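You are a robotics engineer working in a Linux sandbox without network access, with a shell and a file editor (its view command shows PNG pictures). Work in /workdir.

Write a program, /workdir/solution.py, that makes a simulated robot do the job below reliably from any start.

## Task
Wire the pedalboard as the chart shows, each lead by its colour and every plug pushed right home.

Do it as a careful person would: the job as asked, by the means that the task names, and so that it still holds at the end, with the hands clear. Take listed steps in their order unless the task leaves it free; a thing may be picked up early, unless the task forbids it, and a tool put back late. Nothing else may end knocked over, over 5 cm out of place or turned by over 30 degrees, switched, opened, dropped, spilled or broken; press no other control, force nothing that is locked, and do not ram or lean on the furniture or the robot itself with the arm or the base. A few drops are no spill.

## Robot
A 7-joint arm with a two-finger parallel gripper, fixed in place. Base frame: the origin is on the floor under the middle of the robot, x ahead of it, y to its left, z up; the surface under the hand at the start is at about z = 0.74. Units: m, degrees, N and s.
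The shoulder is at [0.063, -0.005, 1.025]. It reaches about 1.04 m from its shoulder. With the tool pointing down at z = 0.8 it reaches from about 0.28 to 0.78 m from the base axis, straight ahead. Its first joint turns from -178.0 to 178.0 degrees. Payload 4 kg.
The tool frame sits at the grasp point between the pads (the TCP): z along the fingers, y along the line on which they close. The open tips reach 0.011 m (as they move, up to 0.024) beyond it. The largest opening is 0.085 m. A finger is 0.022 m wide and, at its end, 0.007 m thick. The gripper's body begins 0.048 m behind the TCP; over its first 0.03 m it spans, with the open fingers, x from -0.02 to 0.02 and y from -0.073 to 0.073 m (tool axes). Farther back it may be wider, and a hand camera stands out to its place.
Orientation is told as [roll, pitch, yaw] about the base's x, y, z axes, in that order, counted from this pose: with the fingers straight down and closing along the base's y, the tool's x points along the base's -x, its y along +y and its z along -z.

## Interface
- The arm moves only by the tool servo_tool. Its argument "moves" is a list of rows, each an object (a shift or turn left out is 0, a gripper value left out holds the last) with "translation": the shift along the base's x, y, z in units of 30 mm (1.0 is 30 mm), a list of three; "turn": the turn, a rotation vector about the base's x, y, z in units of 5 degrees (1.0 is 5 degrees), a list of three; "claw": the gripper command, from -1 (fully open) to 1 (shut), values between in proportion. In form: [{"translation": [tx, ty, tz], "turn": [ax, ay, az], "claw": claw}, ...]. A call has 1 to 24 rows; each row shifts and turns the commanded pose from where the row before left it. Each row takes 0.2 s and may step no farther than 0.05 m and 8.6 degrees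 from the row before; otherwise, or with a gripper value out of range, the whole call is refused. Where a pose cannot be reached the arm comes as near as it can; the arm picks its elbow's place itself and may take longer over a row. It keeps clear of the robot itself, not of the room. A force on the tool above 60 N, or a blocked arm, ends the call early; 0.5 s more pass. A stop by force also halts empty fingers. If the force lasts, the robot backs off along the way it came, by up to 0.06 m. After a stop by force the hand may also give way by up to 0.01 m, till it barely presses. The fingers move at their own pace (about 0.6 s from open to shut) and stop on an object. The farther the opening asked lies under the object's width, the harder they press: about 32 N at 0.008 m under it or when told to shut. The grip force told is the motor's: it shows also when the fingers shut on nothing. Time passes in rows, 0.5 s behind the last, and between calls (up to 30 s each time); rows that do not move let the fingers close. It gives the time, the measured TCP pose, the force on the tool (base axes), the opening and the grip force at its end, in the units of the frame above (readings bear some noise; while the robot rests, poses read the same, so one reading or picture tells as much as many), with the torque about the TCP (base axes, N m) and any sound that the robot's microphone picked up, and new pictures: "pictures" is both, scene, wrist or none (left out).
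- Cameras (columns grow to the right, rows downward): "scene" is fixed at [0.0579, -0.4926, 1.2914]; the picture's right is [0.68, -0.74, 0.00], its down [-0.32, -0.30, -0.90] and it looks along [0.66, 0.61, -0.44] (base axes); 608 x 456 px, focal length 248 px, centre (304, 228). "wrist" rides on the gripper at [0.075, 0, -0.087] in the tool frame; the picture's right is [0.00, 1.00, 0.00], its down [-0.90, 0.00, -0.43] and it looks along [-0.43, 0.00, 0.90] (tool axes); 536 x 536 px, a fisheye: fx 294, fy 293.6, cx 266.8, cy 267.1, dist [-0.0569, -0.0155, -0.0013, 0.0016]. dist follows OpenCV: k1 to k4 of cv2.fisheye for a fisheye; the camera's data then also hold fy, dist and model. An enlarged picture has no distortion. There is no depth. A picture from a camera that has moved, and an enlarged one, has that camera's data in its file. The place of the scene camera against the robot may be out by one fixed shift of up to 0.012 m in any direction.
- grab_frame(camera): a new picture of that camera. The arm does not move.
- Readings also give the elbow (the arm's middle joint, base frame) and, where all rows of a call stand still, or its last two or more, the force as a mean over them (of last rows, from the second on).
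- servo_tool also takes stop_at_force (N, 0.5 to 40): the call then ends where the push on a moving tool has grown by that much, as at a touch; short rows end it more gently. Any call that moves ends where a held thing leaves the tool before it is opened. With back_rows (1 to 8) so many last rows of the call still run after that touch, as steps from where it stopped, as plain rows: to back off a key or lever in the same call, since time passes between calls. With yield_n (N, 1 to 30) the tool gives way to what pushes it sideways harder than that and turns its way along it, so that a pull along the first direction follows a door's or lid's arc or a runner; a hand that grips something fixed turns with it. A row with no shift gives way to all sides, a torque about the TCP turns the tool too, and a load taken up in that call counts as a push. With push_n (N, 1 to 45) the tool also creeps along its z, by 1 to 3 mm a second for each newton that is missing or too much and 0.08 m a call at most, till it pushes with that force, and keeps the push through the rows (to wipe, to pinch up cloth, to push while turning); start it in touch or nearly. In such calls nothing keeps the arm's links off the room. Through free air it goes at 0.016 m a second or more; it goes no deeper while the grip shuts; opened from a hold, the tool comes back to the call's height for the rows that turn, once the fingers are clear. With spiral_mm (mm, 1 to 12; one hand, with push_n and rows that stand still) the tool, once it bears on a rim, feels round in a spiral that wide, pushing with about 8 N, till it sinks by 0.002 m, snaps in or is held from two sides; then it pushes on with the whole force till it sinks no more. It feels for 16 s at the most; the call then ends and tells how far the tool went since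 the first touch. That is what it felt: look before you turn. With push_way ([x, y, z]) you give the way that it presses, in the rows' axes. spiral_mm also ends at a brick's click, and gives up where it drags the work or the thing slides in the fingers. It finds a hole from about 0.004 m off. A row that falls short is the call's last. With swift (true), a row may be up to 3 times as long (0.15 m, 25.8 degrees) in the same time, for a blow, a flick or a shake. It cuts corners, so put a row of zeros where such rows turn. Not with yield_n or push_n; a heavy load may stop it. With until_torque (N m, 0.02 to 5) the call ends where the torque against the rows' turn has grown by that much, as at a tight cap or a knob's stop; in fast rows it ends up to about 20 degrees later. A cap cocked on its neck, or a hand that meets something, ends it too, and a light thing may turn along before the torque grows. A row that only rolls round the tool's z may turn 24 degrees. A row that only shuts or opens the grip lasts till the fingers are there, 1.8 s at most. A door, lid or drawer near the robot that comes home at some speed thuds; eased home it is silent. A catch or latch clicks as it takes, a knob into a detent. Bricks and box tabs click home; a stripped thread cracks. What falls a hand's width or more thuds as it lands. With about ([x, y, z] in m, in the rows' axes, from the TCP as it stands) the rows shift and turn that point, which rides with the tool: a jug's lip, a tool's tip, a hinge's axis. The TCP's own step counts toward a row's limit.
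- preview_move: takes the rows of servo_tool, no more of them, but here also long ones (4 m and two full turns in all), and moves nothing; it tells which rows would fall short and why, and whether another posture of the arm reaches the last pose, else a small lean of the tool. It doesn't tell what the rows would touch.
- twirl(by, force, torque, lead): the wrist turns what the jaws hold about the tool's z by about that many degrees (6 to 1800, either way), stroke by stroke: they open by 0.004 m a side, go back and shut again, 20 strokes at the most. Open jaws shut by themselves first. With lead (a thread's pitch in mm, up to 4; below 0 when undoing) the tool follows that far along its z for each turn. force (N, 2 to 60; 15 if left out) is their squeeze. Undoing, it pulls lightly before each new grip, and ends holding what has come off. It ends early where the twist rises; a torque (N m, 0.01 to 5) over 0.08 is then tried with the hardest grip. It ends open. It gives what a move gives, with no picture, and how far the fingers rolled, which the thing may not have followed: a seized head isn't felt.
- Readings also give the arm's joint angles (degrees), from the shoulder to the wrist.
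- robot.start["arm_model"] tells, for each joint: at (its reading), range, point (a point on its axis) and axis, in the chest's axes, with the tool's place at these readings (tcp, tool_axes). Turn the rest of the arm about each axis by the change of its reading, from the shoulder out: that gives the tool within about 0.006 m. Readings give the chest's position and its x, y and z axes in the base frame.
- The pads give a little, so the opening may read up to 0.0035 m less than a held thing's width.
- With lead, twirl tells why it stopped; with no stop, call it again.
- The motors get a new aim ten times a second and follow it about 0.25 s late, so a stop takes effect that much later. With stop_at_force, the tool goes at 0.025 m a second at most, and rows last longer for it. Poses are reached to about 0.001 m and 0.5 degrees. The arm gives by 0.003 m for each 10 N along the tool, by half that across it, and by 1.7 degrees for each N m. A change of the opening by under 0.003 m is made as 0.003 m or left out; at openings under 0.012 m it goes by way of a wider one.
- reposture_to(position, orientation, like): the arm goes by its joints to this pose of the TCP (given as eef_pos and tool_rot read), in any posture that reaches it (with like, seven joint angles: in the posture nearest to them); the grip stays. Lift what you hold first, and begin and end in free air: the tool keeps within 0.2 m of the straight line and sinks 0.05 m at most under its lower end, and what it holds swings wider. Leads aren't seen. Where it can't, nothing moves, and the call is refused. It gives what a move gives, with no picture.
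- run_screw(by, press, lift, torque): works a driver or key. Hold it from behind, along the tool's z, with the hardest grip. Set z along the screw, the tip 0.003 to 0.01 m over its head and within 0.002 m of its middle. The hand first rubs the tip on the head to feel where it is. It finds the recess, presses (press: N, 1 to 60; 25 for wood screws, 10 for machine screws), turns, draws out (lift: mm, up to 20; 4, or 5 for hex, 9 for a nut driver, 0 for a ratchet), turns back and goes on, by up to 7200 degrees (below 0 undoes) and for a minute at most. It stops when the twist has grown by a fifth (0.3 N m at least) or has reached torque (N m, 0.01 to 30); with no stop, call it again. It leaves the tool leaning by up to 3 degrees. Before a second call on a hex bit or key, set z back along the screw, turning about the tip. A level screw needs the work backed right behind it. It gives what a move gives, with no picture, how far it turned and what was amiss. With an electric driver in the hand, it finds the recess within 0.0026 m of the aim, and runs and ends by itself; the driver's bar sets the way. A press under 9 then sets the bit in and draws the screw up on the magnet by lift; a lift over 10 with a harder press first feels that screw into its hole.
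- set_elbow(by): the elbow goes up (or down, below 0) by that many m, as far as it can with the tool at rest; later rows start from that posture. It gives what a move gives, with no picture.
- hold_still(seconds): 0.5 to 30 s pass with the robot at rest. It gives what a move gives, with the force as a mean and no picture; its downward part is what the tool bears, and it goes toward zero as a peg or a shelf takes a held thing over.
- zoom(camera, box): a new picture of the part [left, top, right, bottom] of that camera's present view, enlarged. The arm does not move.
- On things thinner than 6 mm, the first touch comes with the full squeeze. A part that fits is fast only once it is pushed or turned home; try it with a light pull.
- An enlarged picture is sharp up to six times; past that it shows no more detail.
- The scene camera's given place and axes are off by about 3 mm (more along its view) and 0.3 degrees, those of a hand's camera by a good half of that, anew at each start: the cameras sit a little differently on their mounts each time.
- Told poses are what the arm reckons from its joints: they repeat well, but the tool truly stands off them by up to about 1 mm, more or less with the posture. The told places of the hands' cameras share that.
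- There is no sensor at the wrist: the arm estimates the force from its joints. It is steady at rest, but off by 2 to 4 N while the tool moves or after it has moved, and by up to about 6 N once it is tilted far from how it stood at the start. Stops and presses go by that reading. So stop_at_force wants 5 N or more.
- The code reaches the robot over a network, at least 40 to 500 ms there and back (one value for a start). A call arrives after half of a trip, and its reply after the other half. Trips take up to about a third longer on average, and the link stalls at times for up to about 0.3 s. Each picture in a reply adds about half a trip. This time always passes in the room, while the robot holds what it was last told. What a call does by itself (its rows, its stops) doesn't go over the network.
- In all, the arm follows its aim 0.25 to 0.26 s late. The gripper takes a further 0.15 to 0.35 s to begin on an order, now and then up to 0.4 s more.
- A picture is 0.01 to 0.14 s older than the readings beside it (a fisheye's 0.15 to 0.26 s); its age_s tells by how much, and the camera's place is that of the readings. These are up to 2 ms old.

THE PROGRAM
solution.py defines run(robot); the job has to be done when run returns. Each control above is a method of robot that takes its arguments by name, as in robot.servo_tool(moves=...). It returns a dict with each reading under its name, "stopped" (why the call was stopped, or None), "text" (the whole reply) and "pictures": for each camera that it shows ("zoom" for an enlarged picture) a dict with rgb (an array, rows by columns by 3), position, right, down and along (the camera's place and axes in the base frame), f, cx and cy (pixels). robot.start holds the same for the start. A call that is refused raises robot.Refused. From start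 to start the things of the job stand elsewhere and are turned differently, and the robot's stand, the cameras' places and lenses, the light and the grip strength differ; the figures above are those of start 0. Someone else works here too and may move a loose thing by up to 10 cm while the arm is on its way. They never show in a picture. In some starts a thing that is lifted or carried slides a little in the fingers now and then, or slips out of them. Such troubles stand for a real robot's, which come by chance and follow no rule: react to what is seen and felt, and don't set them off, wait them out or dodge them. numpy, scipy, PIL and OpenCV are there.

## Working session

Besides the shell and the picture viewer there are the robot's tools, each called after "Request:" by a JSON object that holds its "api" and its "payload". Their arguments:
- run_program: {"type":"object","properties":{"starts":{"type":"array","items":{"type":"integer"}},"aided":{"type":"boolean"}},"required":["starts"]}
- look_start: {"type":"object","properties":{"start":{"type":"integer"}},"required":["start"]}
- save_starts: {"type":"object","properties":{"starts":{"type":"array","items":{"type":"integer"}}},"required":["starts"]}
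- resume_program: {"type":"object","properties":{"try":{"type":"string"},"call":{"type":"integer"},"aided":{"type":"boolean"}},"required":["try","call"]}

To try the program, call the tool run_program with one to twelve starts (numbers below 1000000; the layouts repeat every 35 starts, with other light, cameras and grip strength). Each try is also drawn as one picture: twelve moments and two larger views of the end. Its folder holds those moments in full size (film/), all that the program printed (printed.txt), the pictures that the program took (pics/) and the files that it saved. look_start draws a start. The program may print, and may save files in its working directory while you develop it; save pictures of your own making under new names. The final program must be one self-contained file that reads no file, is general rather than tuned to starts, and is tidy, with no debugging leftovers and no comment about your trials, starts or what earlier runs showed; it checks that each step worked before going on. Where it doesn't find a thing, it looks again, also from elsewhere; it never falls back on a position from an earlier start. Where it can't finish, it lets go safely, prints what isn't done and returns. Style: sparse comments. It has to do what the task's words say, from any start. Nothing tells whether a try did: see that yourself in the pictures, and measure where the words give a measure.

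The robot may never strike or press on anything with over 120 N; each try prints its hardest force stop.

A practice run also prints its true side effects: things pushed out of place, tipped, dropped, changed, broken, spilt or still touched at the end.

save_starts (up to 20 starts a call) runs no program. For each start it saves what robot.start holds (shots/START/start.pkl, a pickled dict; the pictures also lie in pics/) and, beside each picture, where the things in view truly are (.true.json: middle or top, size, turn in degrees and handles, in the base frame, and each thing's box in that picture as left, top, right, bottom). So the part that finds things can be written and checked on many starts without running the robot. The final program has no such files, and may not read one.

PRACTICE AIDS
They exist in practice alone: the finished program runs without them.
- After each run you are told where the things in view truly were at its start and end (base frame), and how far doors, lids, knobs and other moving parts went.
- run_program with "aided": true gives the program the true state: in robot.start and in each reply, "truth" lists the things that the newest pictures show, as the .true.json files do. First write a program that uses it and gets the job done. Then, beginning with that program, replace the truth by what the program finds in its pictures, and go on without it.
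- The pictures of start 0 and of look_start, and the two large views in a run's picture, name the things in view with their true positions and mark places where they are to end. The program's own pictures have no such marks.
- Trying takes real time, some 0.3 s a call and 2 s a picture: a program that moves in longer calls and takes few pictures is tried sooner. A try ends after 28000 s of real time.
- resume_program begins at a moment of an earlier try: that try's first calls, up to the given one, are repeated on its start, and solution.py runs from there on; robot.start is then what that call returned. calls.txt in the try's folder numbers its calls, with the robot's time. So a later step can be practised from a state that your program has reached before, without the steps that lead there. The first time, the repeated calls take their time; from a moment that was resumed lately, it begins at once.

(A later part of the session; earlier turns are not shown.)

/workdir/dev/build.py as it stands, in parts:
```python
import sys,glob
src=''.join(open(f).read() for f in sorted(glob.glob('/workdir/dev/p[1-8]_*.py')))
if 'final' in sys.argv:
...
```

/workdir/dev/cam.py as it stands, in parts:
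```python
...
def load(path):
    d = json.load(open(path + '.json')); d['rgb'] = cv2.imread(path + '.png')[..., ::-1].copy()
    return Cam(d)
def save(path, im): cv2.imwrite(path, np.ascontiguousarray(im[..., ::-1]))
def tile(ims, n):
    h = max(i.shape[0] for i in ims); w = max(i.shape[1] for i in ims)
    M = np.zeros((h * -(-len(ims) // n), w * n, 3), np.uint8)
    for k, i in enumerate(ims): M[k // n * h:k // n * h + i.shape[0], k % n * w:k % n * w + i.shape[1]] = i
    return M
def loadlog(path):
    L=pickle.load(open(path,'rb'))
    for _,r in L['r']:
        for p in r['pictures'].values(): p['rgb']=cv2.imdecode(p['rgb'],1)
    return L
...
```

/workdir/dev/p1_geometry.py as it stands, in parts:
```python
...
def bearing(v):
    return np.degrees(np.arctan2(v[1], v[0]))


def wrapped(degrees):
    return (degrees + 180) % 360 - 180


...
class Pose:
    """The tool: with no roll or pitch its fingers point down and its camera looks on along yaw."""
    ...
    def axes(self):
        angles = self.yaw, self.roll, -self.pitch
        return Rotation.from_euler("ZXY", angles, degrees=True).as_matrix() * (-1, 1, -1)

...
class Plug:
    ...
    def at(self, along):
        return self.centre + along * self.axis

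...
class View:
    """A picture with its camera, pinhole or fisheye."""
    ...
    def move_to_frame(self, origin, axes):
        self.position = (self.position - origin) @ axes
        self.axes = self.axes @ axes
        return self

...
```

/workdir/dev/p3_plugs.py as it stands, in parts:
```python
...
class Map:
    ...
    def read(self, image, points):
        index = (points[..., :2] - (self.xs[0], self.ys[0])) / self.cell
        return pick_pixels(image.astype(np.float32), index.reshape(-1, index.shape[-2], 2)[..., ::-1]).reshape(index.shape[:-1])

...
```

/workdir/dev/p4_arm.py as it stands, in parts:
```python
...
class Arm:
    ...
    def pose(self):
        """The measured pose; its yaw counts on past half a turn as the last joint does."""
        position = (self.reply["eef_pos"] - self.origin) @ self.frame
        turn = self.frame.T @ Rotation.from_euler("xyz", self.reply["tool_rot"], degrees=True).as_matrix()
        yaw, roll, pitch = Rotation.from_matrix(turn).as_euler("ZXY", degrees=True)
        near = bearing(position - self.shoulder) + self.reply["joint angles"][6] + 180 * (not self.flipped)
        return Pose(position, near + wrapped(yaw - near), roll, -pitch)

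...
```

```bash
cd /workdir; head -120 runs/009_start0/log.txt | cut -c1-230
```

```text
  1   13.2       . repos 0  [335.3 149.8 979.9] [0.1, 0.1, 0.1] F [ 0.8 -0.2  1.4] w 0.09 j [-34, -175, -60, -33] 
  2   14.4       . servo 2  [335.3 149.8 979.8] [0.1, 0.1, 0.1] F [ 0.7 -0.4  1.3] w 0.09 j [-34, -175, -60, -33] 
  4   14.4 calibrate [-2.68  0.58  1.79] 0.69
  5   18.1       . servo 6  [469.5   9.1 969.8] [-0.1, -0.1, -0.3] F [-0.3  0.1 -1.2] w 0.09 j [-25, -170, -63, -11] 
  8   22.6       . servo 8  [470.7 290.3 970.2] [-0.1, -0.1, 0.1] F [ 0.4  0.  -0.7] w 0.09 j [-31, -162, -71, -49] 
 10   22.6 board 12 [-0.  0.  0.] -0.05
 11   25.1       . servo 2  [-85.6 139.6 969.8] [-0.1, -0.1, 0.1] F [-0.8  0.6  0.9] w 0.09 j [-31, -162, -71, -50] 
 12   25.1   survey red [-168.    -1.7  747. ] yaw -10.0 pitch 0.0 score 0.95 62 err [-1.7 -1.   0. ] yaw -1.0 truepitch 0
 12   25.1   survey red [-177.9  -65.3  747. ] yaw -10.0 pitch 0.0 score 0.94 112 err [-1.7 -1.7  0. ] yaw -1.0 truepitch 0
 12   25.1   survey blue [-169.2  278.   747. ] yaw 20.0 pitch 0.0 score 0.90 0 err [-0.3  1.1  0. ] yaw -3.0 truepitch 0
 12   25.1   survey blue [-145.3  218.3  747. ] yaw 25.0 pitch 0.0 score 0.89 0 err [-1.5  0.3  0. ] yaw 2.0 truepitch 0
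 12   25.1   survey yellow [-77.1 -61.2 745.5] yaw 15.0 pitch 0.0 score 0.97 13 err [-1.7 -0.1  0.5] yaw -1.0 truepitch 0
 12   25.1   survey yellow [ -59.2 -122.4  745.5] yaw 15.0 pitch 0.0 score 0.93 45 err [-1.9 -0.4  0.5] yaw -1.0 truepitch 0
 12   25.1   survey black [-71.4 146.9 745.5] yaw -15.0 pitch 0.0 score 0.89 0 err [-1.9 -1.   0.5] yaw -2.0 truepitch 0
 12   25.1   survey black [-85.4  84.9 745.5] yaw -15.0 pitch 0.0 score 0.89 0 err [-1.9 -0.   0.5] yaw -2.0 truepitch 0
 12   25.1 STEP black DELAY 12V
 13   30.5       . servo 5  [-12.4  66.5 873.1] [0.1, 0.3, -14.9] F [ 0.  -1.1 -1.4] w 0.02 j [-28, -158, -59, -56] 
 14   30.5 hover black [-84.   85.5 745.4] yaw -12.8 pitch 0.0 score 0.85 0 err [-0.5  0.6  0.4] yaw 0.1 truepitch 0
 15   34.0       . servo 8  [-86.3  86.7 806.1] [-0.1, -0.1, -12.9] F [ 0.4  0.9 -1.9] w 0.02 j [-27, -153, -44, -66] 
 16   34.0 close black [-83.5  85.3 745.5] yaw -12.5 pitch 0.0 score 1.00 err [0.  0.4 0.5] yaw 0.4 truepitch 0
 17   36.3       . servo 4  [-85.3  85.2 784.9] [-0.1, -0.1, -13.0] F [ 0.8  1.2 -0.5] w 0.02 j [-25, -152, -41, -67] 
 18   37.5       . servo 2  [-84.4  85.6 785.7] [0.2, 0.3, -12.4] F [1.7 1.2 0.8] w 0.02 j [-26, -152, -41, -66] 
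 19   38.8       . servo 2  [-84.8  85.9 785.5] [-0.1, -0.2, -12.4] F [2.7 0.1 1.5] w 0.02 j [-26, -152, -41, -66] 
 20   40.9       . servo 6 8 [-85.9  85.2 765.3] [-0.1, -0.1, -12.4] F [ 1.2 -0.2  1.1] w 0.02 j [-24, -151, -39, -67] 
 20   40.9 down [-0.94 -0.39 -0.2 ]
 21   42.3       . servo 1  [-85.8  85.1 765.6] [-0.1, -0.1, -12.4] F [1.4 0.  1.2] w 0.01 j [-24, -151, -39, -67] 
 22   48.0       . servo 24  [ -46.1 -209.8  796.6] [0.3, -0.1, -0.1] F [1.1 0.6 0. ] w 0.01 j [-32, -147, -42, -20] 
 23   48.0 expect black [ -43.8 -209.7  776.8] yaw -0.1 pitch 0.0 score 0.00 err [ 0.4  0.4 -0.2] yaw -0.1 truepitch 0
 23   48.0 in hand black [ -46.1 -209.8  779.6] yaw -0.1 pitch -3.9 score 0.71 err [-1.9  0.3  2.6] yaw -0.1 truepitch 0
 23   48.0 hole [array([ 0.85, -0.08,  0.  ])]
 24   50.1       . servo 3  [ -28.8 -210.7  794.7] [-0.2, -4.0, -0.1] F [ 1.5 -0.9 -2.2] w 0.01 j [-30, -145, -37, -22] 
 25   51.4       . servo 2  [ -27.8 -210.3  793.7] [-0.2, -3.9, -0.1] F [ 2.8 -1.  -2.2] w 0.01 j [-30, -145, -37, -22] 
 26   52.7       . servo 2  [ -27.9 -210.1  793.9] [0.2, -4.3, -0.1] F [ 2.5 -0.7 -1.6] w 0.01 j [-31, -145, -37, -22] 
 27   54.8       . servo 7 9 [ -23.9 -209.9  794.7] [0.1, -4.0, -0.1] F [ 0.3 -0.6  0.8] w 0.01 j [-31, -145, -38, -22] ["stopped in row 6: the force on the tool changed by as much as was asked; the commanded pose now lies on the 
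 27   54.8 probe (0, 0) True [0.4  0.05 0.8 ]
 28   56.0       . servo 2  [ -27.6 -209.4  795.3] [0.1, -4.1, -0.1] F [ 1.1  0.4 -0.4] w 0.01 j [-31, -145, -37, -22] 
 29   57.4       . servo 2  [ -28.5 -210.3  796.1] [0.1, -4.0, -0.1] F [ 1.1 -0.8  1.1] w 0.01 j [-31, -145, -37, -22] 
 30   59.7       . servo 7 9 [ -21.2 -210.   795.1] [0.1, -3.6, -0.1] F [-0.6  0.5 -0.9] w 0.01 j [-31, -146, -39, -22] ["stopped in row 7: the force on the tool changed by as much as was asked; the commanded pose now lies on the 
 30   59.7 probe (0, 2.5) True [ 2.98 -0.05  1.02]
 31   60.9       . servo 2  [ -28.7 -210.6  793.2] [0.1, -4.3, -0.1] F [ 0.9 -0.6 -0.1] w 0.01 j [-31, -145, -36, -22] 
 32   62.2       . servo 2  [ -28.5 -209.2  791. ] [-0.1, -4.1, 0.3] F [-0.9 -1.1 -0.2] w 0.01 j [-30, -145, -37, -23] 
 33   63.5       . servo 2  [ -28.3 -210.8  791.1] [-0.1, -4.1, -0.3] F [-0.5 -0.1 -0.3] w 0.01 j [-30, -145, -37, -23] 
 34   64.7       . servo 2  [ -28.2 -209.1  792.1] [0.3, -3.7, 0.2] F [-0.3 -0.6 -0.9] w 0.01 j [-31, -145, -37, -22] 
 35   66.9       . servo 7 9 [ -24.8 -209.4  792. ] [0.2, -3.7, 0.3] F [ 0.7 -0.6 -0.5] w 0.01 j [-31, -145, -38, -22] ["stopped in row 6: the force on the tool changed by as much as was asked; the commanded pose now lies on the r
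 35   66.9 probe (0, -2.5) True [-0.59  0.85 -2.04]
 36   68.2       . servo 2  [ -27.7 -208.   794. ] [-0.1, -4.0, -0.2] F [ 2.2 -1.  -1.4] w 0.01 j [-31, -145, -37, -23] 
 37   69.4       . servo 2  [ -28.7 -207.   794. ] [-0.1, -4.0, -0.2] F [ 1.6 -1.2 -0.6] w 0.01 j [-31, -145, -37, -23] 
 38   70.7       . servo 2  [ -27.9 -207.9  793.9] [-0.1, -4.0, -0.2] F [ 1.4 -0.3 -0.5] w 0.01 j [-31, -145, -37, -23] 
 39   72.0       . servo 2  [ -28.7 -207.1  794. ] [0.2, -4.4, 0.3] F [ 1.5 -0.2 -1.7] w 0.01 j [-31, -145, -37, -23] 
 40   74.1       . servo 7 9 [ -24.7 -207.6  793.8] [0.2, -3.9, 0.1] F [ 2.3 -0.5 -1.7] w 0.01 j [-31, -145, -38, -22] ["stopped in row 6: the force on the tool changed by as much as was asked; the commanded pose now lies on the r
 40   74.1 probe (2.5, 0) True [-0.43  2.57 -0.15]
 41   75.3       . servo 2  [ -27.7 -212.2  793.9] [0.2, -3.9, 0.1] F [ 0.5  0.  -0.5] w 0.01 j [-31, -145, -38, -22] 
 42   76.6       . servo 2  [ -28.5 -212.6  793.9] [-0.2, -4.3, 0.2] F [ 0.9 -1.4  0.6] w 0.01 j [-31, -145, -37, -22] 
 43   78.9       . servo 7 9 [ -24.4 -212.   793.9] [-0.2, -3.7, 0.1] F [-0.3 -0.1  0.8] w 0.01 j [-31, -145, -38, -22] ["stopped in row 7: the force on the tool changed by as much as was asked; the commanded pose now lies on the 
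 43   78.9 probe (-2.5, 0) True [-0.19 -1.96 -0.14]
 44   80.2       . servo 2  [ -28.3 -210.9  798.9] [0.1, -4.5, -0.4] F [ 0.9 -0.7 -0.6] w 0.01 j [-31, -145, -37, -23] 
 45   81.4       . servo 2  [ -28.6 -210.   798.9] [-0.2, -4.1, 0.1] F [ 1.8  0.5 -0.7] w 0.01 j [-31, -145, -38, -22] 
 46   83.5       . servo 7 9 [ -24.  -209.1  797.9] [-0.3, -3.9, 0.1] F [ 1.5 -0.6 -1.6] w 0.01 j [-31, -145, -38, -22] ["stopped in row 6: the force on the tool changed by as much as was asked; the commanded pose now lies on the 
 46   83.5 probe (0, 5) True [0.27 0.8  3.95]
 47   84.8       . servo 2  [ -28.7 -210.5  789.5] [0.5, -4.0, 0.1] F [ 0.9 -0.6 -0.7] w 0.01 j [-31, -145, -37, -22] 
 48   86.0       . servo 2  [ -28.5 -210.1  789.5] [-0.3, -3.9, 0.1] F [ 0.4 -0.4 -1.3] w 0.01 j [-31, -144, -37, -23] 
 49   87.3       . servo 2  [ -28.2 -209.7  788.2] [0.1, -4.3, -0.3] F [ 1.8  0.5 -0.6] w 0.01 j [-31, -144, -36, -23] 
 50   88.6       . servo 2  [ -28.5 -210.2  789.3] [-0.3, -3.9, -0.3] F [ 1.6  1.4 -1.2] w 0.01 j [-30, -144, -37, -24] 
 51   90.7       . servo 7 9 [ -24.6 -210.3  788.9] [-0.3, -3.4, -0.3] F [-1.3  1.5 -0.5] w 0.01 j [-31, -144, -38, -23] ["stopped in row 6: the force on the tool changed by as much as was asked; the commanded pose now lies on the
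 51   90.7 probe (0, -5) True [-0.48 -0.47 -5.27]
 51   90.7 SETBACK the black plug did not enter DELAY 12V
 52   92.5       . servo 5  [ -89.5 -210.3  789.6] [0.0, -3.7, -0.4] F [ 0.7  1.4 -1.5] w 0.01 j [-30, -142, -30, -26] 
 53   94.4       . servo 5 8 [ -89.4 -210.1  766.8] [0.0, -3.7, -0.3] F [-0.3 -1.4 -1.3] w 0.01 j [-27, -140, -26, -29] 
 54   95.9       . servo 1  [ -89.5 -210.2  766.9] [0.0, -3.7, -0.4] F [-0.3 -1.3 -1.2] w 0.02 j [-27, -140, -26, -29] 
 55   98.0       . servo 6  [ -89.3 -210.   859.6] [0.0, -3.8, -0.3] F [1.4 1.3 0. ] w 0.02 j [-39, -150, -41, -19] 
 56  101.4       . servo 9  [-84.9 114.7 969.7] [-0.2, 0.1, 0.1] F [ 2.2 -1.1  0.8] w 0.02 j [-42, -156, -71, -52] 
 57  101.4   survey red [-168.    -1.6  747. ] yaw -10.0 pitch 0.0 score 0.96 1 err [-1.7 -1.   0. ] yaw -1.0 truepitch 0
 57  101.4   survey red [-178.   -64.9  747. ] yaw -10.0 pitch 0.0 score 0.95 85 err [-1.7 -1.3  0. ] yaw -1.0 truepitch 0
 57  101.4   survey blue [-145.1  218.3  747. ] yaw 25.0 pitch 0.0 score 0.90 0 err [-1.3  0.4  0. ] yaw 2.0 truepitch 0
 57  101.4   survey blue [-170.2  277.7  747. ] yaw 25.0 pitch 0.0 score 0.87 0 err [-1.3  0.8  0. ] yaw 2.0 truepitch 0
 57  101.4   survey yellow [ -59.1 -122.3  745.5] yaw 15.0 pitch 0.0 score 0.94 32 err [-1.8 -0.3 -0.5] yaw -1.0 truepitch 0
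 57  101.4   survey yellow [-77.  -61.4 745.5] yaw 15.0 pitch 0.0 score 0.93 4 err [-1.6 -0.3 -0.5] yaw -3.0 truepitch 0
 57  101.4   survey black [-89.6 -17.5 745.5] yaw 60.0 pitch 0.0 score 0.87 0 err [-1.2  0.6 -0.5] yaw -0.0 truepitch 0
 57  101.4   survey black [-167.   -62.9  745.5] yaw 175.0 pitch 0.0 score 0.56 105 err [-78.6 -44.8  -0.5] yaw 115.0 truepitch 0
 57  101.4 STEP black DELAY 12V
 58  109.9       . servo 24  [-235.7  -49.1  876.6] [0.1, -0.1, 167.9] F [0.9 0.  0.1] w 0.02 j [-91, -125, -65, 80] 
 59  111.2       . servo 2  [-242.1  -55.7  872.4] [0.1, -0.1, 174.9] F [ 1.1  0.8 -0.6] w 0.02 j [-92, -124, -66, 85] 
 60  111.2 SETBACK the black plug is not where it was seen
 61  113.2       . servo 1  [-242.   -55.7  872.5] [0.2, -0.1, 174.9] F [ 1.   0.8 -0.6] w 0.02 j [-92, -124, -66, 85] 
 62  114.4       . servo 2  [-242.   -55.7  872.5] [0.2, -0.1, 174.9] F [ 1.1  0.8 -0.5] w 0.02 j [-92, -124, -66, 85] 
 63  120.9       . servo 24  [-91.6 -40.4 965.5] [0.1, 0.1, 7.1] F [-0.6  0.3  0.2] w 0.02 j [-49, -158, -65, -29] 
 64  122.1       . servo 2  [-85.4 -40.1 969.6] [0.0, 0.1, 0.0] F [ 0.3  0.9 -0.3] w 0.02 j [-47, -159, -66, -35] 
 65  122.1   survey red [-168.    -0.7  747. ] yaw -10.0 pitch 0.0 score 0.96 0 err [-1.7 -0.1  0. ] yaw -1.0 truepitch 0
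 65  122.1   survey red [-178.  -64.  747.] yaw -10.0 pitch 0.0 score 0.96 1 err [-1.7 -0.4  0. ] yaw -1.0 truepitch 0
 65  122.1   survey blue [-145.5  218.7  747. ] yaw 25.0 pitch 0.0 score 0.84 15 err [-1.7  0.7  0. ] yaw 2.0 truepitch 0
 65  122.1   survey yellow [ -58.9 -122.7  745.5] yaw 15.0 pitch 0.0 score 0.97 0 err [-1.6 -0.7 -0.5] yaw -1.0 truepitch 0
 65  122.1   survey yellow [-76.2 -61.2 745.5] yaw 20.0 pitch 0.0 score 0.93 0 err [-0.8 -0.1 -0.5] yaw 2.0 truepitch 0
 65  122.1   survey green [ -72.7 -294.7  745.5] yaw -30.0 pitch 0.0 score 0.83 18 err [-2.5  0.4  0.5] yaw -2.0 truepitch 0
 65  122.1   survey black [-89.5 -17.8 745.5] yaw 60.0 pitch 0.0 score 0.95 0 err [-1.1  0.3 -0.5] yaw -0.0 truepitch 0
 65  122.1   survey black [ -87.1 -210.3  745.5] yaw -20.0 pitch 0.0 score 0.81 1 err [-1.8 -0.2  0.5] yaw 1.0 truepitch 0
 65  122.1 STEP black DELAY 12V
 66  127.2       . servo 7  [ -16.4 -235.5  873.2] [-0.1, 0.0, -20.0] F [-0.4 -0.1 -0.5] w 0.02 j [-35, -154, -56, -31] 
 67  127.2 hover black [ -84.8 -210.3  745.4] yaw -21.1 pitch 0.0 score 1.00 0 err [ 0.4 -0.2  0.4] yaw -0.2 truepitch 0
 68  130.4       . servo 8  [ -87.  -210.   804.7] [-0.2, -0.1, -21.5] F [ 1.4 -0.3 -1.8] w 0.02 j [-31, -149, -38, -42] 
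 69  130.4 close black [ -84.2 -210.5  745.4] yaw -21.4 pitch 0.0 score 1.00 err [ 1.  -0.4  0.4] yaw -0.4 truepitch 0
 70  132.5       . servo 3  [ -85.2 -209.9  786. ] [0.3, -0.3, -21.0] F [ 0.7 -0.5  0.9] w 0.02 j [-29, -147, -35, -43] 
 71  133.8       . servo 2  [ -85.  -210.3  785.7] [-0.1, 0.0, -21.5] F [-0.5  0.2 -0.7] w 0.02 j [-29, -147, -35, -43] 
 72  135.1       . servo 2  [ -86.3 -210.2  785.1] [0.1, 0.4, -21.5] F [-0.1  0.2 -1.1] w 0.02 j [-29, -147, -36, -43] 
 73  136.4       . servo 2  [ -85.1 -209.1  785.8] [-0.1, 0.0, -21.5] F [ 1.4  0.7 -0.6] w 0.02 j [-29, -147, -35, -43] 
 74  138.6       . servo 6 8 [ -85.8 -209.9  765. ] [-0.1, 0.0, -21.5] F [2.5 0.5 0.3] w 0.02 j [-27, -145, -32, -45] 
 74  138.6 down [-0.2   0.06 -0.5 ]
 75  140.0       . servo 1  [ -85.7 -210.   765.4] [-0.1, 0.0, -21.5] F [2.4 0.5 0.6] w 0.01 j [-27, -145, -32, -45] 
 76  143.5       . servo 13  [ -46.5 -210.2  796.6] [-0.1, -0.1, -0.3] F [-0.4 -0.3 -0.6] w 0.01 j [-36, -143, -43, -24] 
 77  143.5 expect black [ -44.8 -210.2  777.1] yaw -0.3 pitch 0.1 score 0.00 err [ 0.4 -0.1  0.1] yaw -0.3 truepitch 0
 77  143.5 in hand black [ -45.6 -210.1  777.8] yaw -0.2 pitch -0.1 score 0.79 err [-0.4 -0.   0.8] yaw -0.3 truepitch 0
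 77  143.5 hole [array([1.04, 0.04, 0.  ])]
 78  145.6       . servo 3  [ -27.8 -209.5  795.1] [0.0, -0.1, 0.2] F [ 2.2 -1.  -0.8] w 0.01 j [-36, -143, -45, -24] 
 79  146.8       . servo 2  [ -26.9 -210.3  796.3] [0.0, -0.1, 0.2] F [ 1.1 -0.5 -1.1] w 0.01 j [-36, -143, -46, -23] 
 80  148.1       . servo 2  [ -28.8 -210.2  796.2] [0.3, -0.5, -0.3] F [-1.2  0.1  0.8] w 0.01 j [-36, -143, -45, -24] 
 81  149.4       . servo 2  [ -27.5 -210.2  794.6] [0.0, -0.2, -0.3] F [-0.7 -0.5  2.2] w 0.01 j [-36, -143, -45, -24] 
 82  151.8       . servo 7 9 [ -19.5 -209.8  796.1] [0.0, -0.2, -0.3] F [ 2.3  1.2 -2.1] w 0.01 j [-36, -143, -46, -23] ["stopped in row 7: the force on the tool changed by as much as was asked; the commanded pose now lies on the 
 82  151.8 probe (0, 0) True [4.36 0.13 0.26]
 83  154.2       . servo 12 28 [ -10.5 -209.9  794.6] [-0.2, 2.0, 0.0] F [ 2.9  0.1 -4.6] w 0.01 j [-36, -144, -51, -22] ['heard: snap', "stopped in row 8: the force on the tool changed by as much as was asked; the commanded pose 
 83  154.2 push 28 [ 2.62  0.1  -2.18] heard: snap
 84  155.7       . servo 1  [ -11.8 -209.8  795.8] [-0.2, 2.0, 0.0] F [-0.5  0.3 -0.8] w 0.02 j [-36, -144, -51, -22] 
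```

View /workdir/runs/009_start0/film.png

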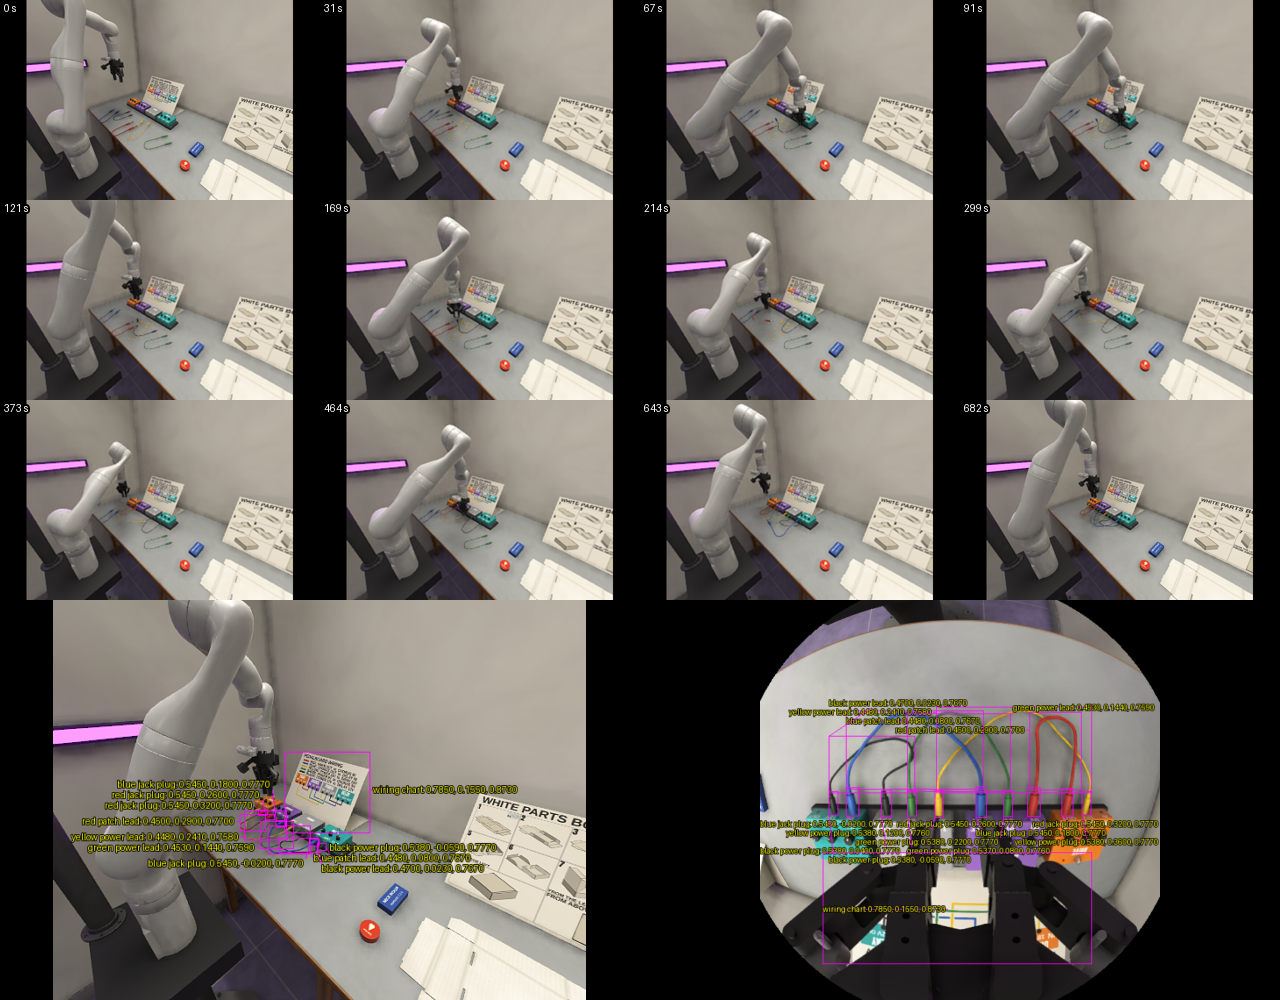

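```bash
cd /workdir; grep -v "   \. \|survey\|expect" runs/009_start0/log.txt | tail -n +22 | sed 's/truepitch/tp/; s/array//' | cut -c1-150
```

```text
 74  138.6 down [-0.2   0.06 -0.5 ]
 77  143.5 in hand black [ -45.6 -210.1  777.8] yaw -0.2 pitch -0.1 score 0.79 err [-0.4 -0.   0.8] yaw -0.3 tp 0
 77  143.5 hole [([1.04, 0.04, 0.  ])]
 82  151.8 probe (0, 0) True [4.36 0.13 0.26]
 83  154.2 push 28 [ 2.62  0.1  -2.18] heard: snap
 87  159.6 STEP black POWER 12V
 89  164.8 hover black [-93.3 -21.7 745.5] yaw 59.4 pitch 0.0 score 0.93 0 err [-1.9  0.4 -0.5] yaw -0.7 tp 2
 91  168.1 close black [-92.7 -21.  745.5] yaw 59.8 pitch 0.0 score 0.97 err [-1.3  1.1 -0.5] yaw -0.3 tp 2
 96  176.2 down [-0.73  0.47  0.  ]
 99  182.1 in hand black [ -43.9 -109.5  777.3] yaw 1.3 pitch -0.2 score 0.68 err [0.4 0.6 0.3] yaw 0.3 tp 2
 99  182.1 hole [([0.94, 0.25, 0.  ])]
101  186.9 probe (0, 0) True [4.42 0.25 0.77]
102  189.3 push 28 [ 1.67  0.14 -1.3 ] heard: snap
106  194.5 STEP red DRIVE OUT
108  199.4 hover red [-166.4   -0.7  746.9] yaw -9.3 pitch 0.0 score 0.93 0 err [-0.1 -0.1 -0.1] yaw -0.3 tp 0
110  203.8 close red [-166.2   -0.8  746.9] yaw -9.5 pitch 0.1 score 1.00 err [ 0.1 -0.2 -0.1] yaw -0.6 tp 0
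112  207.9 down [-0.45 -0.05 -0.1 ]
115  214.0 in hand red [-67.  170.5 776.1] yaw 0.2 pitch 2.1 score 0.96 err [ 0.6  0.6 -0.9] yaw 0.1 tp 0
115  214.0 hole [([0.34, 0.09, 0.  ])]
117  218.4 probe (0, 0) False [9.47 0.03 0.76]
118  221.6 push 28 [ 1.79  0.18 -2.45] heard: snap
122  227.4 STEP red CHORUS IN
124  233.4 hover red [-137.3   36.5  746.9] yaw -75.5 pitch 0.0 score 0.95 0 err [ 0.7  0.  -0.1] yaw -0.6 tp 0
126  236.6 close red [-137.7   35.7  746.9] yaw -75.1 pitch 0.1 score 1.00 err [ 0.4 -0.9 -0.1] yaw -0.2 tp 0
131  244.9 down [-1.02  0.03 -0.8 ]
134  251.2 in hand red [-67.7 110.  775.7] yaw -0.4 pitch 3.4 score 1.00 err [ 0.8  0.  -1.3] yaw -0.5 tp 0
134  251.2 hole [([0.83, 0.05, 0.  ])]
139  260.1 probe (0, 0) True [ 2.55 -0.23  0.43]
144  267.6 probe (0, 2.5) False [ 9.59 -0.05  1.77]
145  270.8 push 28 [ 2.6   0.18 -2.43] heard: snap
149  276.2 STEP yellow DRIVE 18V
151  280.7 hover yellow [-76.  -60.9 745.4] yaw 18.3 pitch 0.0 score 1.00 0 err [-0.6  0.2 -0.6] yaw 0.2 tp 0
153  284.1 close yellow [-75.4 -60.8 745.4] yaw 18.4 pitch 0.1 score 1.00 err [-0.1  0.3 -0.6] yaw 0.3 tp 0
158  292.2 down [-0.32 -0.33 -0.8 ]
161  299.2 in hand yellow [-44.9 210.4 777.4] yaw 0.1 pitch -0.0 score 1.00 err [-0.3  0.5  1.4] yaw 0.1 tp 0
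161  299.2 hole [([0.37, 0.08, 0.  ])]
166  307.6 probe (0, 0) True [0.79 0.11 0.41]
171  314.7 probe (0, 2.5) True [0.32 0.04 1.89]
176  322.1 probe (0, -2.5) True [ 0.89 -0.04 -2.96]
179  327.0 probe (2.5, 0) True [ 1.45  2.4  -0.27]
184  334.4 probe (-2.5, 0) True [ 1.22 -2.29 -1.28]
189  342.0 probe (0, 5) True [0.86 0.22 1.2 ]
194  349.8 probe (0, -5) True [ 1.16  0.05 -6.3 ]
194  349.8 SETBACK the yellow plug did not enter DRIVE 18V
204  368.5 STEP yellow DRIVE 18V
206  372.7 hover yellow [-86.4 209.6 745.5] yaw 34.9 pitch 0.0 score 1.00 0 err [-0.8 -0.3  0.5] yaw -0.2 tp 0
208  375.9 close yellow [-86.2 209.9 745.5] yaw 35.3 pitch 0.0 score 1.00 err [-0.6  0.   0.5] yaw 0.3 tp 0
213  384.1 down [ 0.33  0.32 -0.2 ]
216  389.4 in hand yellow [-44.5 209.9 778.4] yaw 0.4 pitch 0.5 score 1.00 err [-0.9 -0.1  1.4] yaw 0.4 tp 0
216  389.4 hole [([0.42, 0.12, 0.  ])]
219  395.6 probe (0, 0) True [ 2.9  -0.07  1.02]
224  403.7 probe (0, 2.5) False [ 5.01 -0.17  0.86]
225  406.4 push 28 [ 3.6   0.21 -1.3 ] heard: snap
229  412.1 STEP yellow POWER 18V
231  417.6 hover yellow [-70.6 -56.4 745.4] yaw -61.7 pitch 0.0 score 1.00 0 err [ 0.8 -0.3 -0.6] yaw -0.7 tp 0
233  420.9 close yellow [-70.6 -57.1 745.4] yaw -61.5 pitch 0.0 score 1.00 err [ 0.8 -1.  -0.6] yaw -0.6 tp 0
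238  428.9 down [-0.5  -0.24  0.3 ]
241  434.8 in hand yellow [-45.4 -29.5 776.8] yaw -0.3 pitch 0.8 score 1.00 err [-1.  -0.4  0.8] yaw -0.3 tp 0
241  434.8 hole [([ 0.18, -0.11,  0.  ])]
243  439.3 probe (0, 0) True [2.45 0.13 0.89]
248  446.4 probe (0, 2.5) True [ 0.73 -0.01  2.42]
253  453.9 probe (0, -2.5) True [ 1.32  0.3  -3.53]
258  461.4 probe (2.5, 0) True [ 1.62  1.55 -0.6 ]
263  468.8 probe (-2.5, 0) True [1.86 0.25 0.94]
267  474.8 probe (0, 5) True [1.49 0.21 4.28]
271  481.1 probe (0, -5) True [ 1.45  0.52 -5.41]
271  481.1 SETBACK the yellow plug did not enter POWER 18V
277  490.4 STEP yellow POWER 18V
279  495.4 hover yellow [-79.2  -5.7 745.4] yaw -47.3 pitch 0.0 score 1.00 0 err [ 0.2 -0.6 -0.6] yaw -0.4 tp 0
281  498.7 close yellow [-79.   -6.2 745.5] yaw -47.8 pitch 0.0 score 0.97 err [ 0.4 -1.1 -0.5] yaw -0.8 tp 0
283  503.0 down [ 0.08 -0.33 -0.5 ]
286  508.6 in hand yellow [-45.4 -29.9 777.8] yaw -0.3 pitch 1.2 score 1.00 err [-0.   0.2  0.8] yaw -0.3 tp 0
286  508.6 hole [([0.22, 0.02, 0.  ])]
291  517.0 probe (0, 0) True [4.71 0.06 0.56]
292  519.4 push 28 [ 1.34  0.37 -0.92] heard: snap
296  525.0 STEP green CHORUS 9V
298  529.8 hover green [ -70.2 -295.2  745.4] yaw -27.8 pitch 0.0 score 0.97 0 err [-0.  -0.1  0.4] yaw 0.1 tp 0
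300  533.2 close green [ -69.4 -295.5  745.4] yaw -27.5 pitch 0.0 score 1.00 err [ 0.8 -0.4  0.4] yaw 0.5 tp 0
304  539.8 down [-0.04  0.05 -0.1 ]
308  548.7 in hand green [-46.2  70.4 777.3] yaw 0.1 pitch 0.8 score 1.00 err [-0.7  0.5  0.3] yaw 0.0 tp 0
308  548.7 hole [([0.16, 0.07, 0.  ])]
310  553.4 probe (0, 0) True [3.4  0.01 0.56]
311  556.0 push 28 [ 3.73 -0.03 -2.11] heard: snap
315  561.7 STEP green POWER 9V
317  568.2 hover green [-116.  -135.6  745.5] yaw -74.2 pitch -0.0 score 0.82 59 err [ 0.3 -0.5 -0.5] yaw 0.7 tp 0
319  571.4 close green [-115.6 -136.4  745.5] yaw -74.5 pitch 0.0 score 0.97 err [ 0.7 -1.3 -0.5] yaw 0.5 tp 0
321  575.6 down [ 0.41 -0.26  1.8 ]
324  582.6 in hand green [-44.9 -70.  779.2] yaw 0.1 pitch -0.8 score 0.86 err [-1.5  0.1  3.2] yaw 1.0 tp -2
324  582.6 hole [([0.75, 0.02, 0.  ])]
326  586.3 probe (0, 0) True [-0.38 -0.11  0.21]
328  590.2 probe (0, 2.5) True [ 4.2  -0.15  0.9 ]
329  592.5 push 28 [-0.09  0.09  0.35] heard: snap
333  598.5 STEP blue DELAY IN
335  602.6 hover blue [-144.7  218.1  746.9] yaw 22.3 pitch 0.0 score 0.93 0 err [-0.9  0.2 -0.1] yaw -0.7 tp 0
337  606.1 close blue [-144.4  218.3  747. ] yaw 22.7 pitch 0.1 score 1.00 err [-0.6  0.3 -0. ] yaw -0.4 tp 0
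339  610.6 down [ 0.12 -0.83  0.2 ]
343  619.7 in hand blue [ -67.5 -170.3  776.8] yaw -0.0 pitch 2.1 score 0.93 err [-0.2 -0.2 -0.2] yaw -0.1 tp 0
343  619.7 hole [([0.77, 0.05, 0.  ])]
348  627.9 probe (0, 0) True [ 1.84 -0.08 -0.55]
352  634.1 probe (0, 2.5) False [ 9.51 -0.08  1.72]
353  637.3 push 28 [ 2.13  0.07 -1.88] heard: snap
357  643.1 STEP blue CHORUS OUT
359  648.8 hover blue [-156.6   -0.9  746.9] yaw 76.6 pitch 0.0 score 0.85 91 err [-1.8 -0.1 -0.1] yaw 0.5 tp 0
361  652.0 close blue [-156.4   -0.6  746.9] yaw 75.9 pitch 0.1 score 0.93 err [-1.6  0.3 -0.1] yaw -0.1 tp 0
364  657.5 down [0.73 0.02 1.5 ]
367  663.9 in hand blue [-69.2  31.  774.6] yaw 0.2 pitch 2.1 score 1.00 err [ 0.3  0.3 -0.4] yaw -0.8 tp 0
367  663.9 hole [([0.45, 0.06, 0.  ])]
372  672.0 probe (0, 0) False [ 9.15 -0.18  1.09]
373  675.4 push 28 [ 3.57  0.06 -3.93] heard: snap
```

```bash
cd /workdir; grep -v "   \. \|survey\|expect" runs/009_start16/log.txt | sed 's/truepitch/tp/; s/array//' | cut -c1-150
```

```text
  4   15.3 calibrate [ 1.93  0.57 -1.78] 0.77
 10   20.9 board 12 [ 0.   -0.02  0.  ] 3.08
 12   22.4 STEP black DELAY 12V
 14   26.3 hover black [-93.6 159.1 745.5] yaw -18.5 pitch 0.0 score 0.90 0 err [-0.4 -0.5  0.5] yaw -0.4 tp 0
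 16   29.1 close black [-92.4 159.4 745.5] yaw -17.8 pitch 0.1 score 0.85 err [ 0.8 -0.3  0.5] yaw 0.3 tp 0
 18   32.4 down [ 0.17 -0.36  0.1 ]
 22   40.8 in hand black [ -44.  -210.1  777.7] yaw -0.9 pitch 3.1 score 0.68 err [ 0.2  0.8 -0.3] yaw -0.8 tp 0
 22   40.8 hole [([0.58, 1.18, 0.  ])]
 27   47.1 probe (0, 0) True [ 0.7  -0.32  1.69]
 32   53.3 probe (0, 2.5) False [ 4.67 -0.29  1.55]
 33   56.1 push 28 [ 0.39 -0.32 -0.44] heard: snap
 37   61.4 STEP black POWER 12V
 39   67.0 hover black [-113.4   23.3  745.5] yaw 83.9 pitch -0.0 score 0.93 0 err [-0.9  0.1 -0.5] yaw 0.0 tp 4
 41   69.7 close black [-113.9   24.3  745.5] yaw 83.4 pitch 0.0 score 1.00 err [-1.4  1.1 -0.5] yaw -0.5 tp 4
 43   72.9 down [ 0.53 -0.21  0.5 ]
 46   79.1 in hand black [ -46.  -109.8  777.8] yaw 1.0 pitch -0.5 score 0.50 err [ 0.1 -0.  -0.2] yaw 0.1 tp 4
 46   79.1 hole [([0.71, 1.08, 0.  ])]
 51   86.1 probe (0, 0) True [ 4.83 -0.32  0.55]
 52   88.1 push 28 [ 0.94 -0.37 -0.37] heard: snap
 56   92.4 STEP red DRIVE OUT
 58   95.6 hover red [-106.2  -65.6  747. ] yaw -0.3 pitch 0.0 score 0.93 0 err [-0.6 -1.3 -0. ] yaw 0.7 tp 0
 60   98.3 close red [-104.9  -64.7  747. ] yaw -0.5 pitch 0.1 score 0.93 err [ 0.7 -0.4  0. ] yaw 0.6 tp 0
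 65  104.7 down [ 0.27  0.5  -0.4 ]
 68  110.9 in hand red [-67.9 170.1 775.6] yaw 0.2 pitch 3.5 score 1.00 err [-0.1  0.5 -0.4] yaw 0.2 tp 0
 68  110.9 hole [([1.12, 1.41, 0.  ])]
 70  114.5 probe (0, 0) True [0.2  0.33 0.57]
 72  117.6 probe (0, 2.5) False [ 8.82 -0.83  2.64]
 73  120.6 push 28 [-0.09  0.56 -1.94] heard: snap
 77  125.8 STEP red CHORUS IN
 79  130.6 hover red [-134.6   14.1  747.1] yaw -64.6 pitch 0.0 score 0.88 115 err [-0.4 -0.6 -1.4] yaw 1.4 tp 3
 81  133.2 close red [-133.7   13.9  749.9] yaw -64.7 pitch 0.0 score 0.97 err [ 0.5 -0.8  1.5] yaw 1.4 tp 3
 86  139.6 down [0.4  0.22 1.5 ]
 89  145.0 in hand red [-70.4 109.7 773.4] yaw -0.6 pitch 1.4 score 1.00 err [ 0.3  0.8 -0. ] yaw 0.5 tp 3
 89  145.0 hole [([1.34, 1.1 , 0.  ])]
 94  151.6 probe (0, 0) True [0.87 0.83 0.65]
 99  157.8 probe (0, 2.5) False [8.54 0.11 2.63]
100  160.7 push 28 [ 0.75  0.13 -2.18] heard: snap
104  165.3 STEP yellow DRIVE 18V
106  169.2 hover yellow [-81.1  -5.  745.5] yaw -44.3 pitch 0.0 score 1.00 201 err [-0.4 -0.6 -0.5] yaw -0.2 tp 0
108  172.1 close yellow [-79.4  -5.1 745.5] yaw -44.4 pitch 0.0 score 1.00 err [ 1.3 -0.7 -0.5] yaw -0.3 tp 0
113  178.9 down [0.37 0.38 9.16]
113  178.9 SETBACK the fingers could not get down beside the yellow plug
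117  184.3 STEP yellow DRIVE 18V
119  188.3 hover yellow [-80.9  -4.9 745.5] yaw -44.2 pitch 0.0 score 1.00 193 err [-0.2 -0.6 -0.5] yaw 0.9 tp 0
121  191.1 close yellow [-80.2  -4.9 745.5] yaw -44.5 pitch 0.0 score 0.97 err [ 0.5 -0.5 -0.5] yaw 0.6 tp 0
126  197.7 down [0.6  1.34 9.06]
126  197.7 SETBACK the fingers could not get down beside the yellow plug
130  203.1 STEP yellow DRIVE 18V
132  207.0 hover yellow [-81.3  -5.1 745.5] yaw -44.7 pitch 0.0 score 1.00 184 err [-0.6 -0.7 -0.5] yaw 0.4 tp 0
134  209.9 close yellow [-80.   -5.1 745.5] yaw -44.6 pitch 0.0 score 1.00 err [ 0.7 -0.7 -0.5] yaw 0.5 tp 0
139  216.4 down [0.41 1.86 8.96]
139  216.4 SETBACK the fingers could not get down beside the yellow plug
143  221.8 STEP yellow DRIVE 18V
145  225.5 hover yellow [-81.1  -5.1 745.5] yaw -44.8 pitch 0.0 score 1.00 175 err [-0.4 -0.7 -0.5] yaw 0.3 tp 0
147  228.3 close yellow [-80.2  -4.8 745.5] yaw -44.5 pitch 0.0 score 0.95 err [ 0.5 -0.5 -0.5] yaw 0.6 tp 0
152  234.9 down [0.13 2.26 8.76]
152  234.9 SETBACK the fingers could not get down beside the yellow plug
156  240.6 STEP green CHORUS 9V
158  244.7 hover green [ -63.  -307.4  745.5] yaw 34.8 pitch 0.0 score 1.00 0 err [-0.3 -0.3  0.5] yaw -0.2 tp 0
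160  247.5 close green [ -62.6 -305.9  745.5] yaw 34.9 pitch 0.0 score 0.95 err [0.1 1.2 0.5] yaw -0.0 tp 0
165  254.0 down [-0.61  0.11 -0.2 ]
169  262.3 in hand green [-44.2  69.2 778.3] yaw 0.6 pitch 1.3 score 0.96 err [-1.1  0.8  1.3] yaw 0.7 tp 0
169  262.3 hole [([0.91, 1.48, 0.  ])]
171  265.3 probe (0, 0) True [-0.95  0.71  0.36]
175  270.8 probe (0, 2.5) True [ 3.95 -0.2   1.43]
176  272.8 push 28 [-0.71  0.12  1.11] heard: snap
180  277.7 STEP green POWER 9V
182  283.9 hover green [ -96.  -134.2  745.5] yaw -67.3 pitch 0.0 score 0.88 0 err [-0.3 -0.5 -0.5] yaw 0.7 tp 0
184  286.5 close green [ -95.6 -134.8  745.5] yaw -68.0 pitch 0.0 score 0.80 err [ 0.2 -1.  -0.5] yaw 0.0 tp 0
189  293.0 down [ 0.27 -0.23  0.  ]
192  298.7 in hand green [-46.3 -69.5 777.8] yaw -0.3 pitch 2.1 score 0.96 err [-0.2  0.6  0.8] yaw -0.2 tp 0
192  298.7 hole [([0.75, 1.37, 0.  ])]
195  303.2 probe (0, 0) True [ 2.02 -0.1   1.59]
200  309.2 probe (0, 2.5) True [ 0.1  -0.4   2.75]
205  315.3 probe (0, -2.5) True [ 0.04  0.6  -2.63]
210  321.2 probe (2.5, 0) True [ 0.15  1.37 -0.87]
215  327.2 probe (-2.5, 0) True [ 0.04 -2.12 -0.81]
220  333.1 probe (0, 5) True [-0.11  0.04  3.77]
225  339.4 probe (0, -5) True [ 0.33  0.02 -6.46]
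225  339.4 SETBACK the green plug did not enter POWER 9V
231  347.0 STEP green POWER 9V
233  350.5 hover green [-64.5 -75.8 745.5] yaw -2.1 pitch -0.0 score 0.72 0 err [ 0.  -1.4 -4.5] yaw 7.9 tp 21
235  353.1 close green [-63.7 -74.4 745.5] yaw -3.9 pitch -0.0 score 0.70 err [ 0.9  0.  -4.5] yaw 6.2 tp 21
240  359.6 down [ 0.42  0.23 -0.1 ]
243  363.7 in hand green [-37.5 -70.1 770.2] yaw 0.1 pitch -0.7 score 0.75 err [  7.2   0.1 -10.8] yaw 5.2 tp 17
243  363.7 hole [([0.68, 0.98, 0.  ])]
246  368.3 probe (0, 0) False [ 8.39  0.25 -0.19]
247  370.0 push 28 [-1.74  0.15 -1.41] 
248  372.4 push 36 [-0.21 -0.02 -4.66] 
250  375.9 SETBACK the green plug did not snap home in POWER 9V
254  379.8 STEP green POWER 9V
256  383.4 hover green [-33.6 -70.5 745.5] yaw -0.2 pitch -0.0 score 0.72 0 err [-0.1 -0.3 -4.5] yaw -8.2 tp 21
258  386.1 close green [-32.8 -69.4 745.5] yaw -1.3 pitch -0.0 score 0.65 err [ 0.6  0.8 -4.5] yaw -9.2 tp 21
263  392.8 down [-0.6  -0.03 -0.8 ]
266  396.7 in hand green [-42.1 -69.4 777.3] yaw -0.3 pitch -12.9 score 0.82 err [ 3.3  0.1 -4.7] yaw -8.3 tp 21
266  396.7 hole [([0.73, 0.87, 0.  ])]
270  402.3 probe (0, 0) False [ 7.18 -0.21 -0.53]
271  404.1 push 28 [-0.61  0.06 -0.95] 
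272  406.0 push 36 [-0.71 -0.26 -1.13] 
274  409.3 SETBACK the green plug did not snap home in POWER 9V
282  421.9 STEP blue DELAY IN
284  425.7 hover blue [-122.6  267.1  747. ] yaw 13.5 pitch -0.0 score 0.93 0 err [-0.1 -0.5  0. ] yaw -0.4 tp 0
286  428.5 close blue [-122.7  268.5  747. ] yaw 14.3 pitch 0.0 score 0.95 err [-0.1  0.8  0. ] yaw 0.4 tp 0
291  435.2 down [ 0.21 -0.02 -0.2 ]
295  444.1 in hand blue [ -66.4 -169.5  777.6] yaw 0.4 pitch 4.1 score 1.00 err [ 0.5  0.4 -0.4] yaw 0.5 tp 0
295  444.1 hole [([0.85, 1.1 , 0.  ])]
300  450.7 probe (0, 0) True [1.2  0.57 1.38]
305  456.9 probe (0, 2.5) False [ 8.89 -0.2   2.71]
306  459.8 push 28 [ 0.65  0.16 -1.25] heard: snap
310  465.1 STEP blue CHORUS OUT
312  470.3 hover blue [-215.9   11.   747. ] yaw 80.2 pitch 0.0 score 0.93 0 err [-0.6 -0.4 -0. ] yaw 0.3 tp 0
314  472.9 close blue [-216.5   11.5  747. ] yaw 79.9 pitch 0.1 score 0.95 err [-1.2  0.1  0. ] yaw 0.0 tp 0
319  479.4 down [-0.22  0.44 -0.3 ]
322  485.5 in hand blue [-66.9  29.2 776.6] yaw 0.7 pitch 5.1 score 1.00 err [ 0.4  0.3 -0.4] yaw 0.8 tp 0
322  485.5 hole [([1.29, 1.08, 0.  ])]
327  491.9 probe (0, 0) True [1.15 0.29 1.27]
332  498.5 probe (0, 2.5) False [ 8.62 -0.28  2.83]
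333  500.2 push 28 [-20.55   0.1    1.28] 
334  503.5 push 36 [ 1.68 -0.01 -2.73] heard: snap
```

```bash
cd /workdir/dev; cat > dv.py <<'E'
"""offline helpers"""
import pickle,glob,os,sys,json
exec(''.join(open(f).read() for f in sorted(glob.glob('/workdir/dev/p[1-8]_*.py'))))
from cam import save,tile
np.set_printoptions(precision=2,suppress=True,linewidth=200)
log=logplug=lambda *a:None
def calls(run):
    out=[];f=open(f'/workdir/runs/{run}/log.pkl','rb')
    while True:
        try: c=pickle.load(f)
        except EOFError: break
        if not isinstance(c[2],str): out.append(c)
    return out
def picfile(run,n):
    return glob.glob(f'/workdir/runs/{run}/pics/{n:03d}_*.png')
def sheet(run,ns,cols=4,size=None):
    ims=[]
    for n in ns:
        r,n=(run,n) if isinstance(n,int) else n
        f=[x for x in picfile(r,n) if 'scene' not in x][0]
        im=np.ascontiguousarray(cv2.imread(f)[...,::-1])
        if size: im=cv2.resize(im,(size,size),interpolation=cv2.INTER_AREA)
        cv2.putText(im,str(n),(3,20),0,0.7,(255,0,255),2);ims.append(im)
    save('/workdir/pics/a.png',tile(ims,cols))
class Run:
    def __init__(s,run):
        s.run=run;s.C=calls(run);s.origin,s.frame=pickle.load(open(f'/workdir/runs/{run}/frame.pkl','rb'))
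        s.lines=open(f'/workdir/runs/{run}/log.txt').read().split('\n')
        l=[l for l in s.lines if 'calibrate' in l][-1]
        s.shift=np.array(l[l.index('[')+1:l.index(']')].split(),float)/1000
    def tagged(s,tag): return [(int(l.split()[0]),l) for l in s.lines if tag in l]
    def reading(s,n):
        while 'eef_pos' not in s.C[n][2]: n-=1
        return s.C[n][2]
    def pose(s,n):
        r=s.reading(n)
        y,ro,p=Rotation.from_matrix(s.frame.T@Rotation.from_euler('xyz',r['tool_rot'],degrees=True).as_matrix()).as_euler('ZXY',degrees=True)
        return Pose((r['eef_pos']-s.origin)@s.frame,y,ro,-p)
    def view(s,n):
        k,p=list(s.C[n][2]['pictures'].items())[-1];p=dict(p)
        p['rgb']=cv2.imread([x for x in picfile(s.run,n) if 'scene' not in x][0])[...,::-1]
        v=View(p).move_to_frame(s.origin,s.frame);v.position=v.position+s.pose(n).axes@s.shift
        return v
    def truth(s,n,colour=None):
        out=[];yaw0=bearing(s.frame[:,0])
        for t in s.C[n][2].get('truth',[]):
            if 'plug' in t['name'] and (colour is None or colour in t['name']):
                p=Plug(t['name'].split()[0],(np.array(t['centre'])-s.origin)@s.frame,wrapped(t.get('yaw',0)+90-yaw0),90-t.get('tilt',90))
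                p.centre=p.at(-0.010 if 'jack' in t['name'] else 0);out.append(p)
        return out
E
ls ../runs/009_start16/pics | head -8; python3 -c "
from dv import *
sheet('009_start16',[106,182,192,233,243,256,266,322],4,500)
print([t for t in calls('009_start16')[233][2]['truth']])"
```

```text
000_scene.json
000_scene.png
000_wrist.json
000_wrist.png
004_zoom.json
004_zoom.png
005_zoom.json
005_zoom.pngTraceback (most recent call last):
  File "<string>", line 3, in <module>
    sheet('009_start16',[106,182,192,233,243,256,266,322],4,500)
    ~~~~~^^^^^^^^^^^^^^^^^^^^^^^^^^^^^^^^^^^^^^^^^^^^^^^^^^^^^^^
  File "/workdir/dev/dv.py", line 20, in sheet
    f=[x for x in picfile(r,n) if 'scene' not in x][0]
      ~~~~~~~~~~~~~~~~~~~~~~~~~~~~~~~~~~~~~~~~~~~~~^^^
IndexError: list index out of range
```

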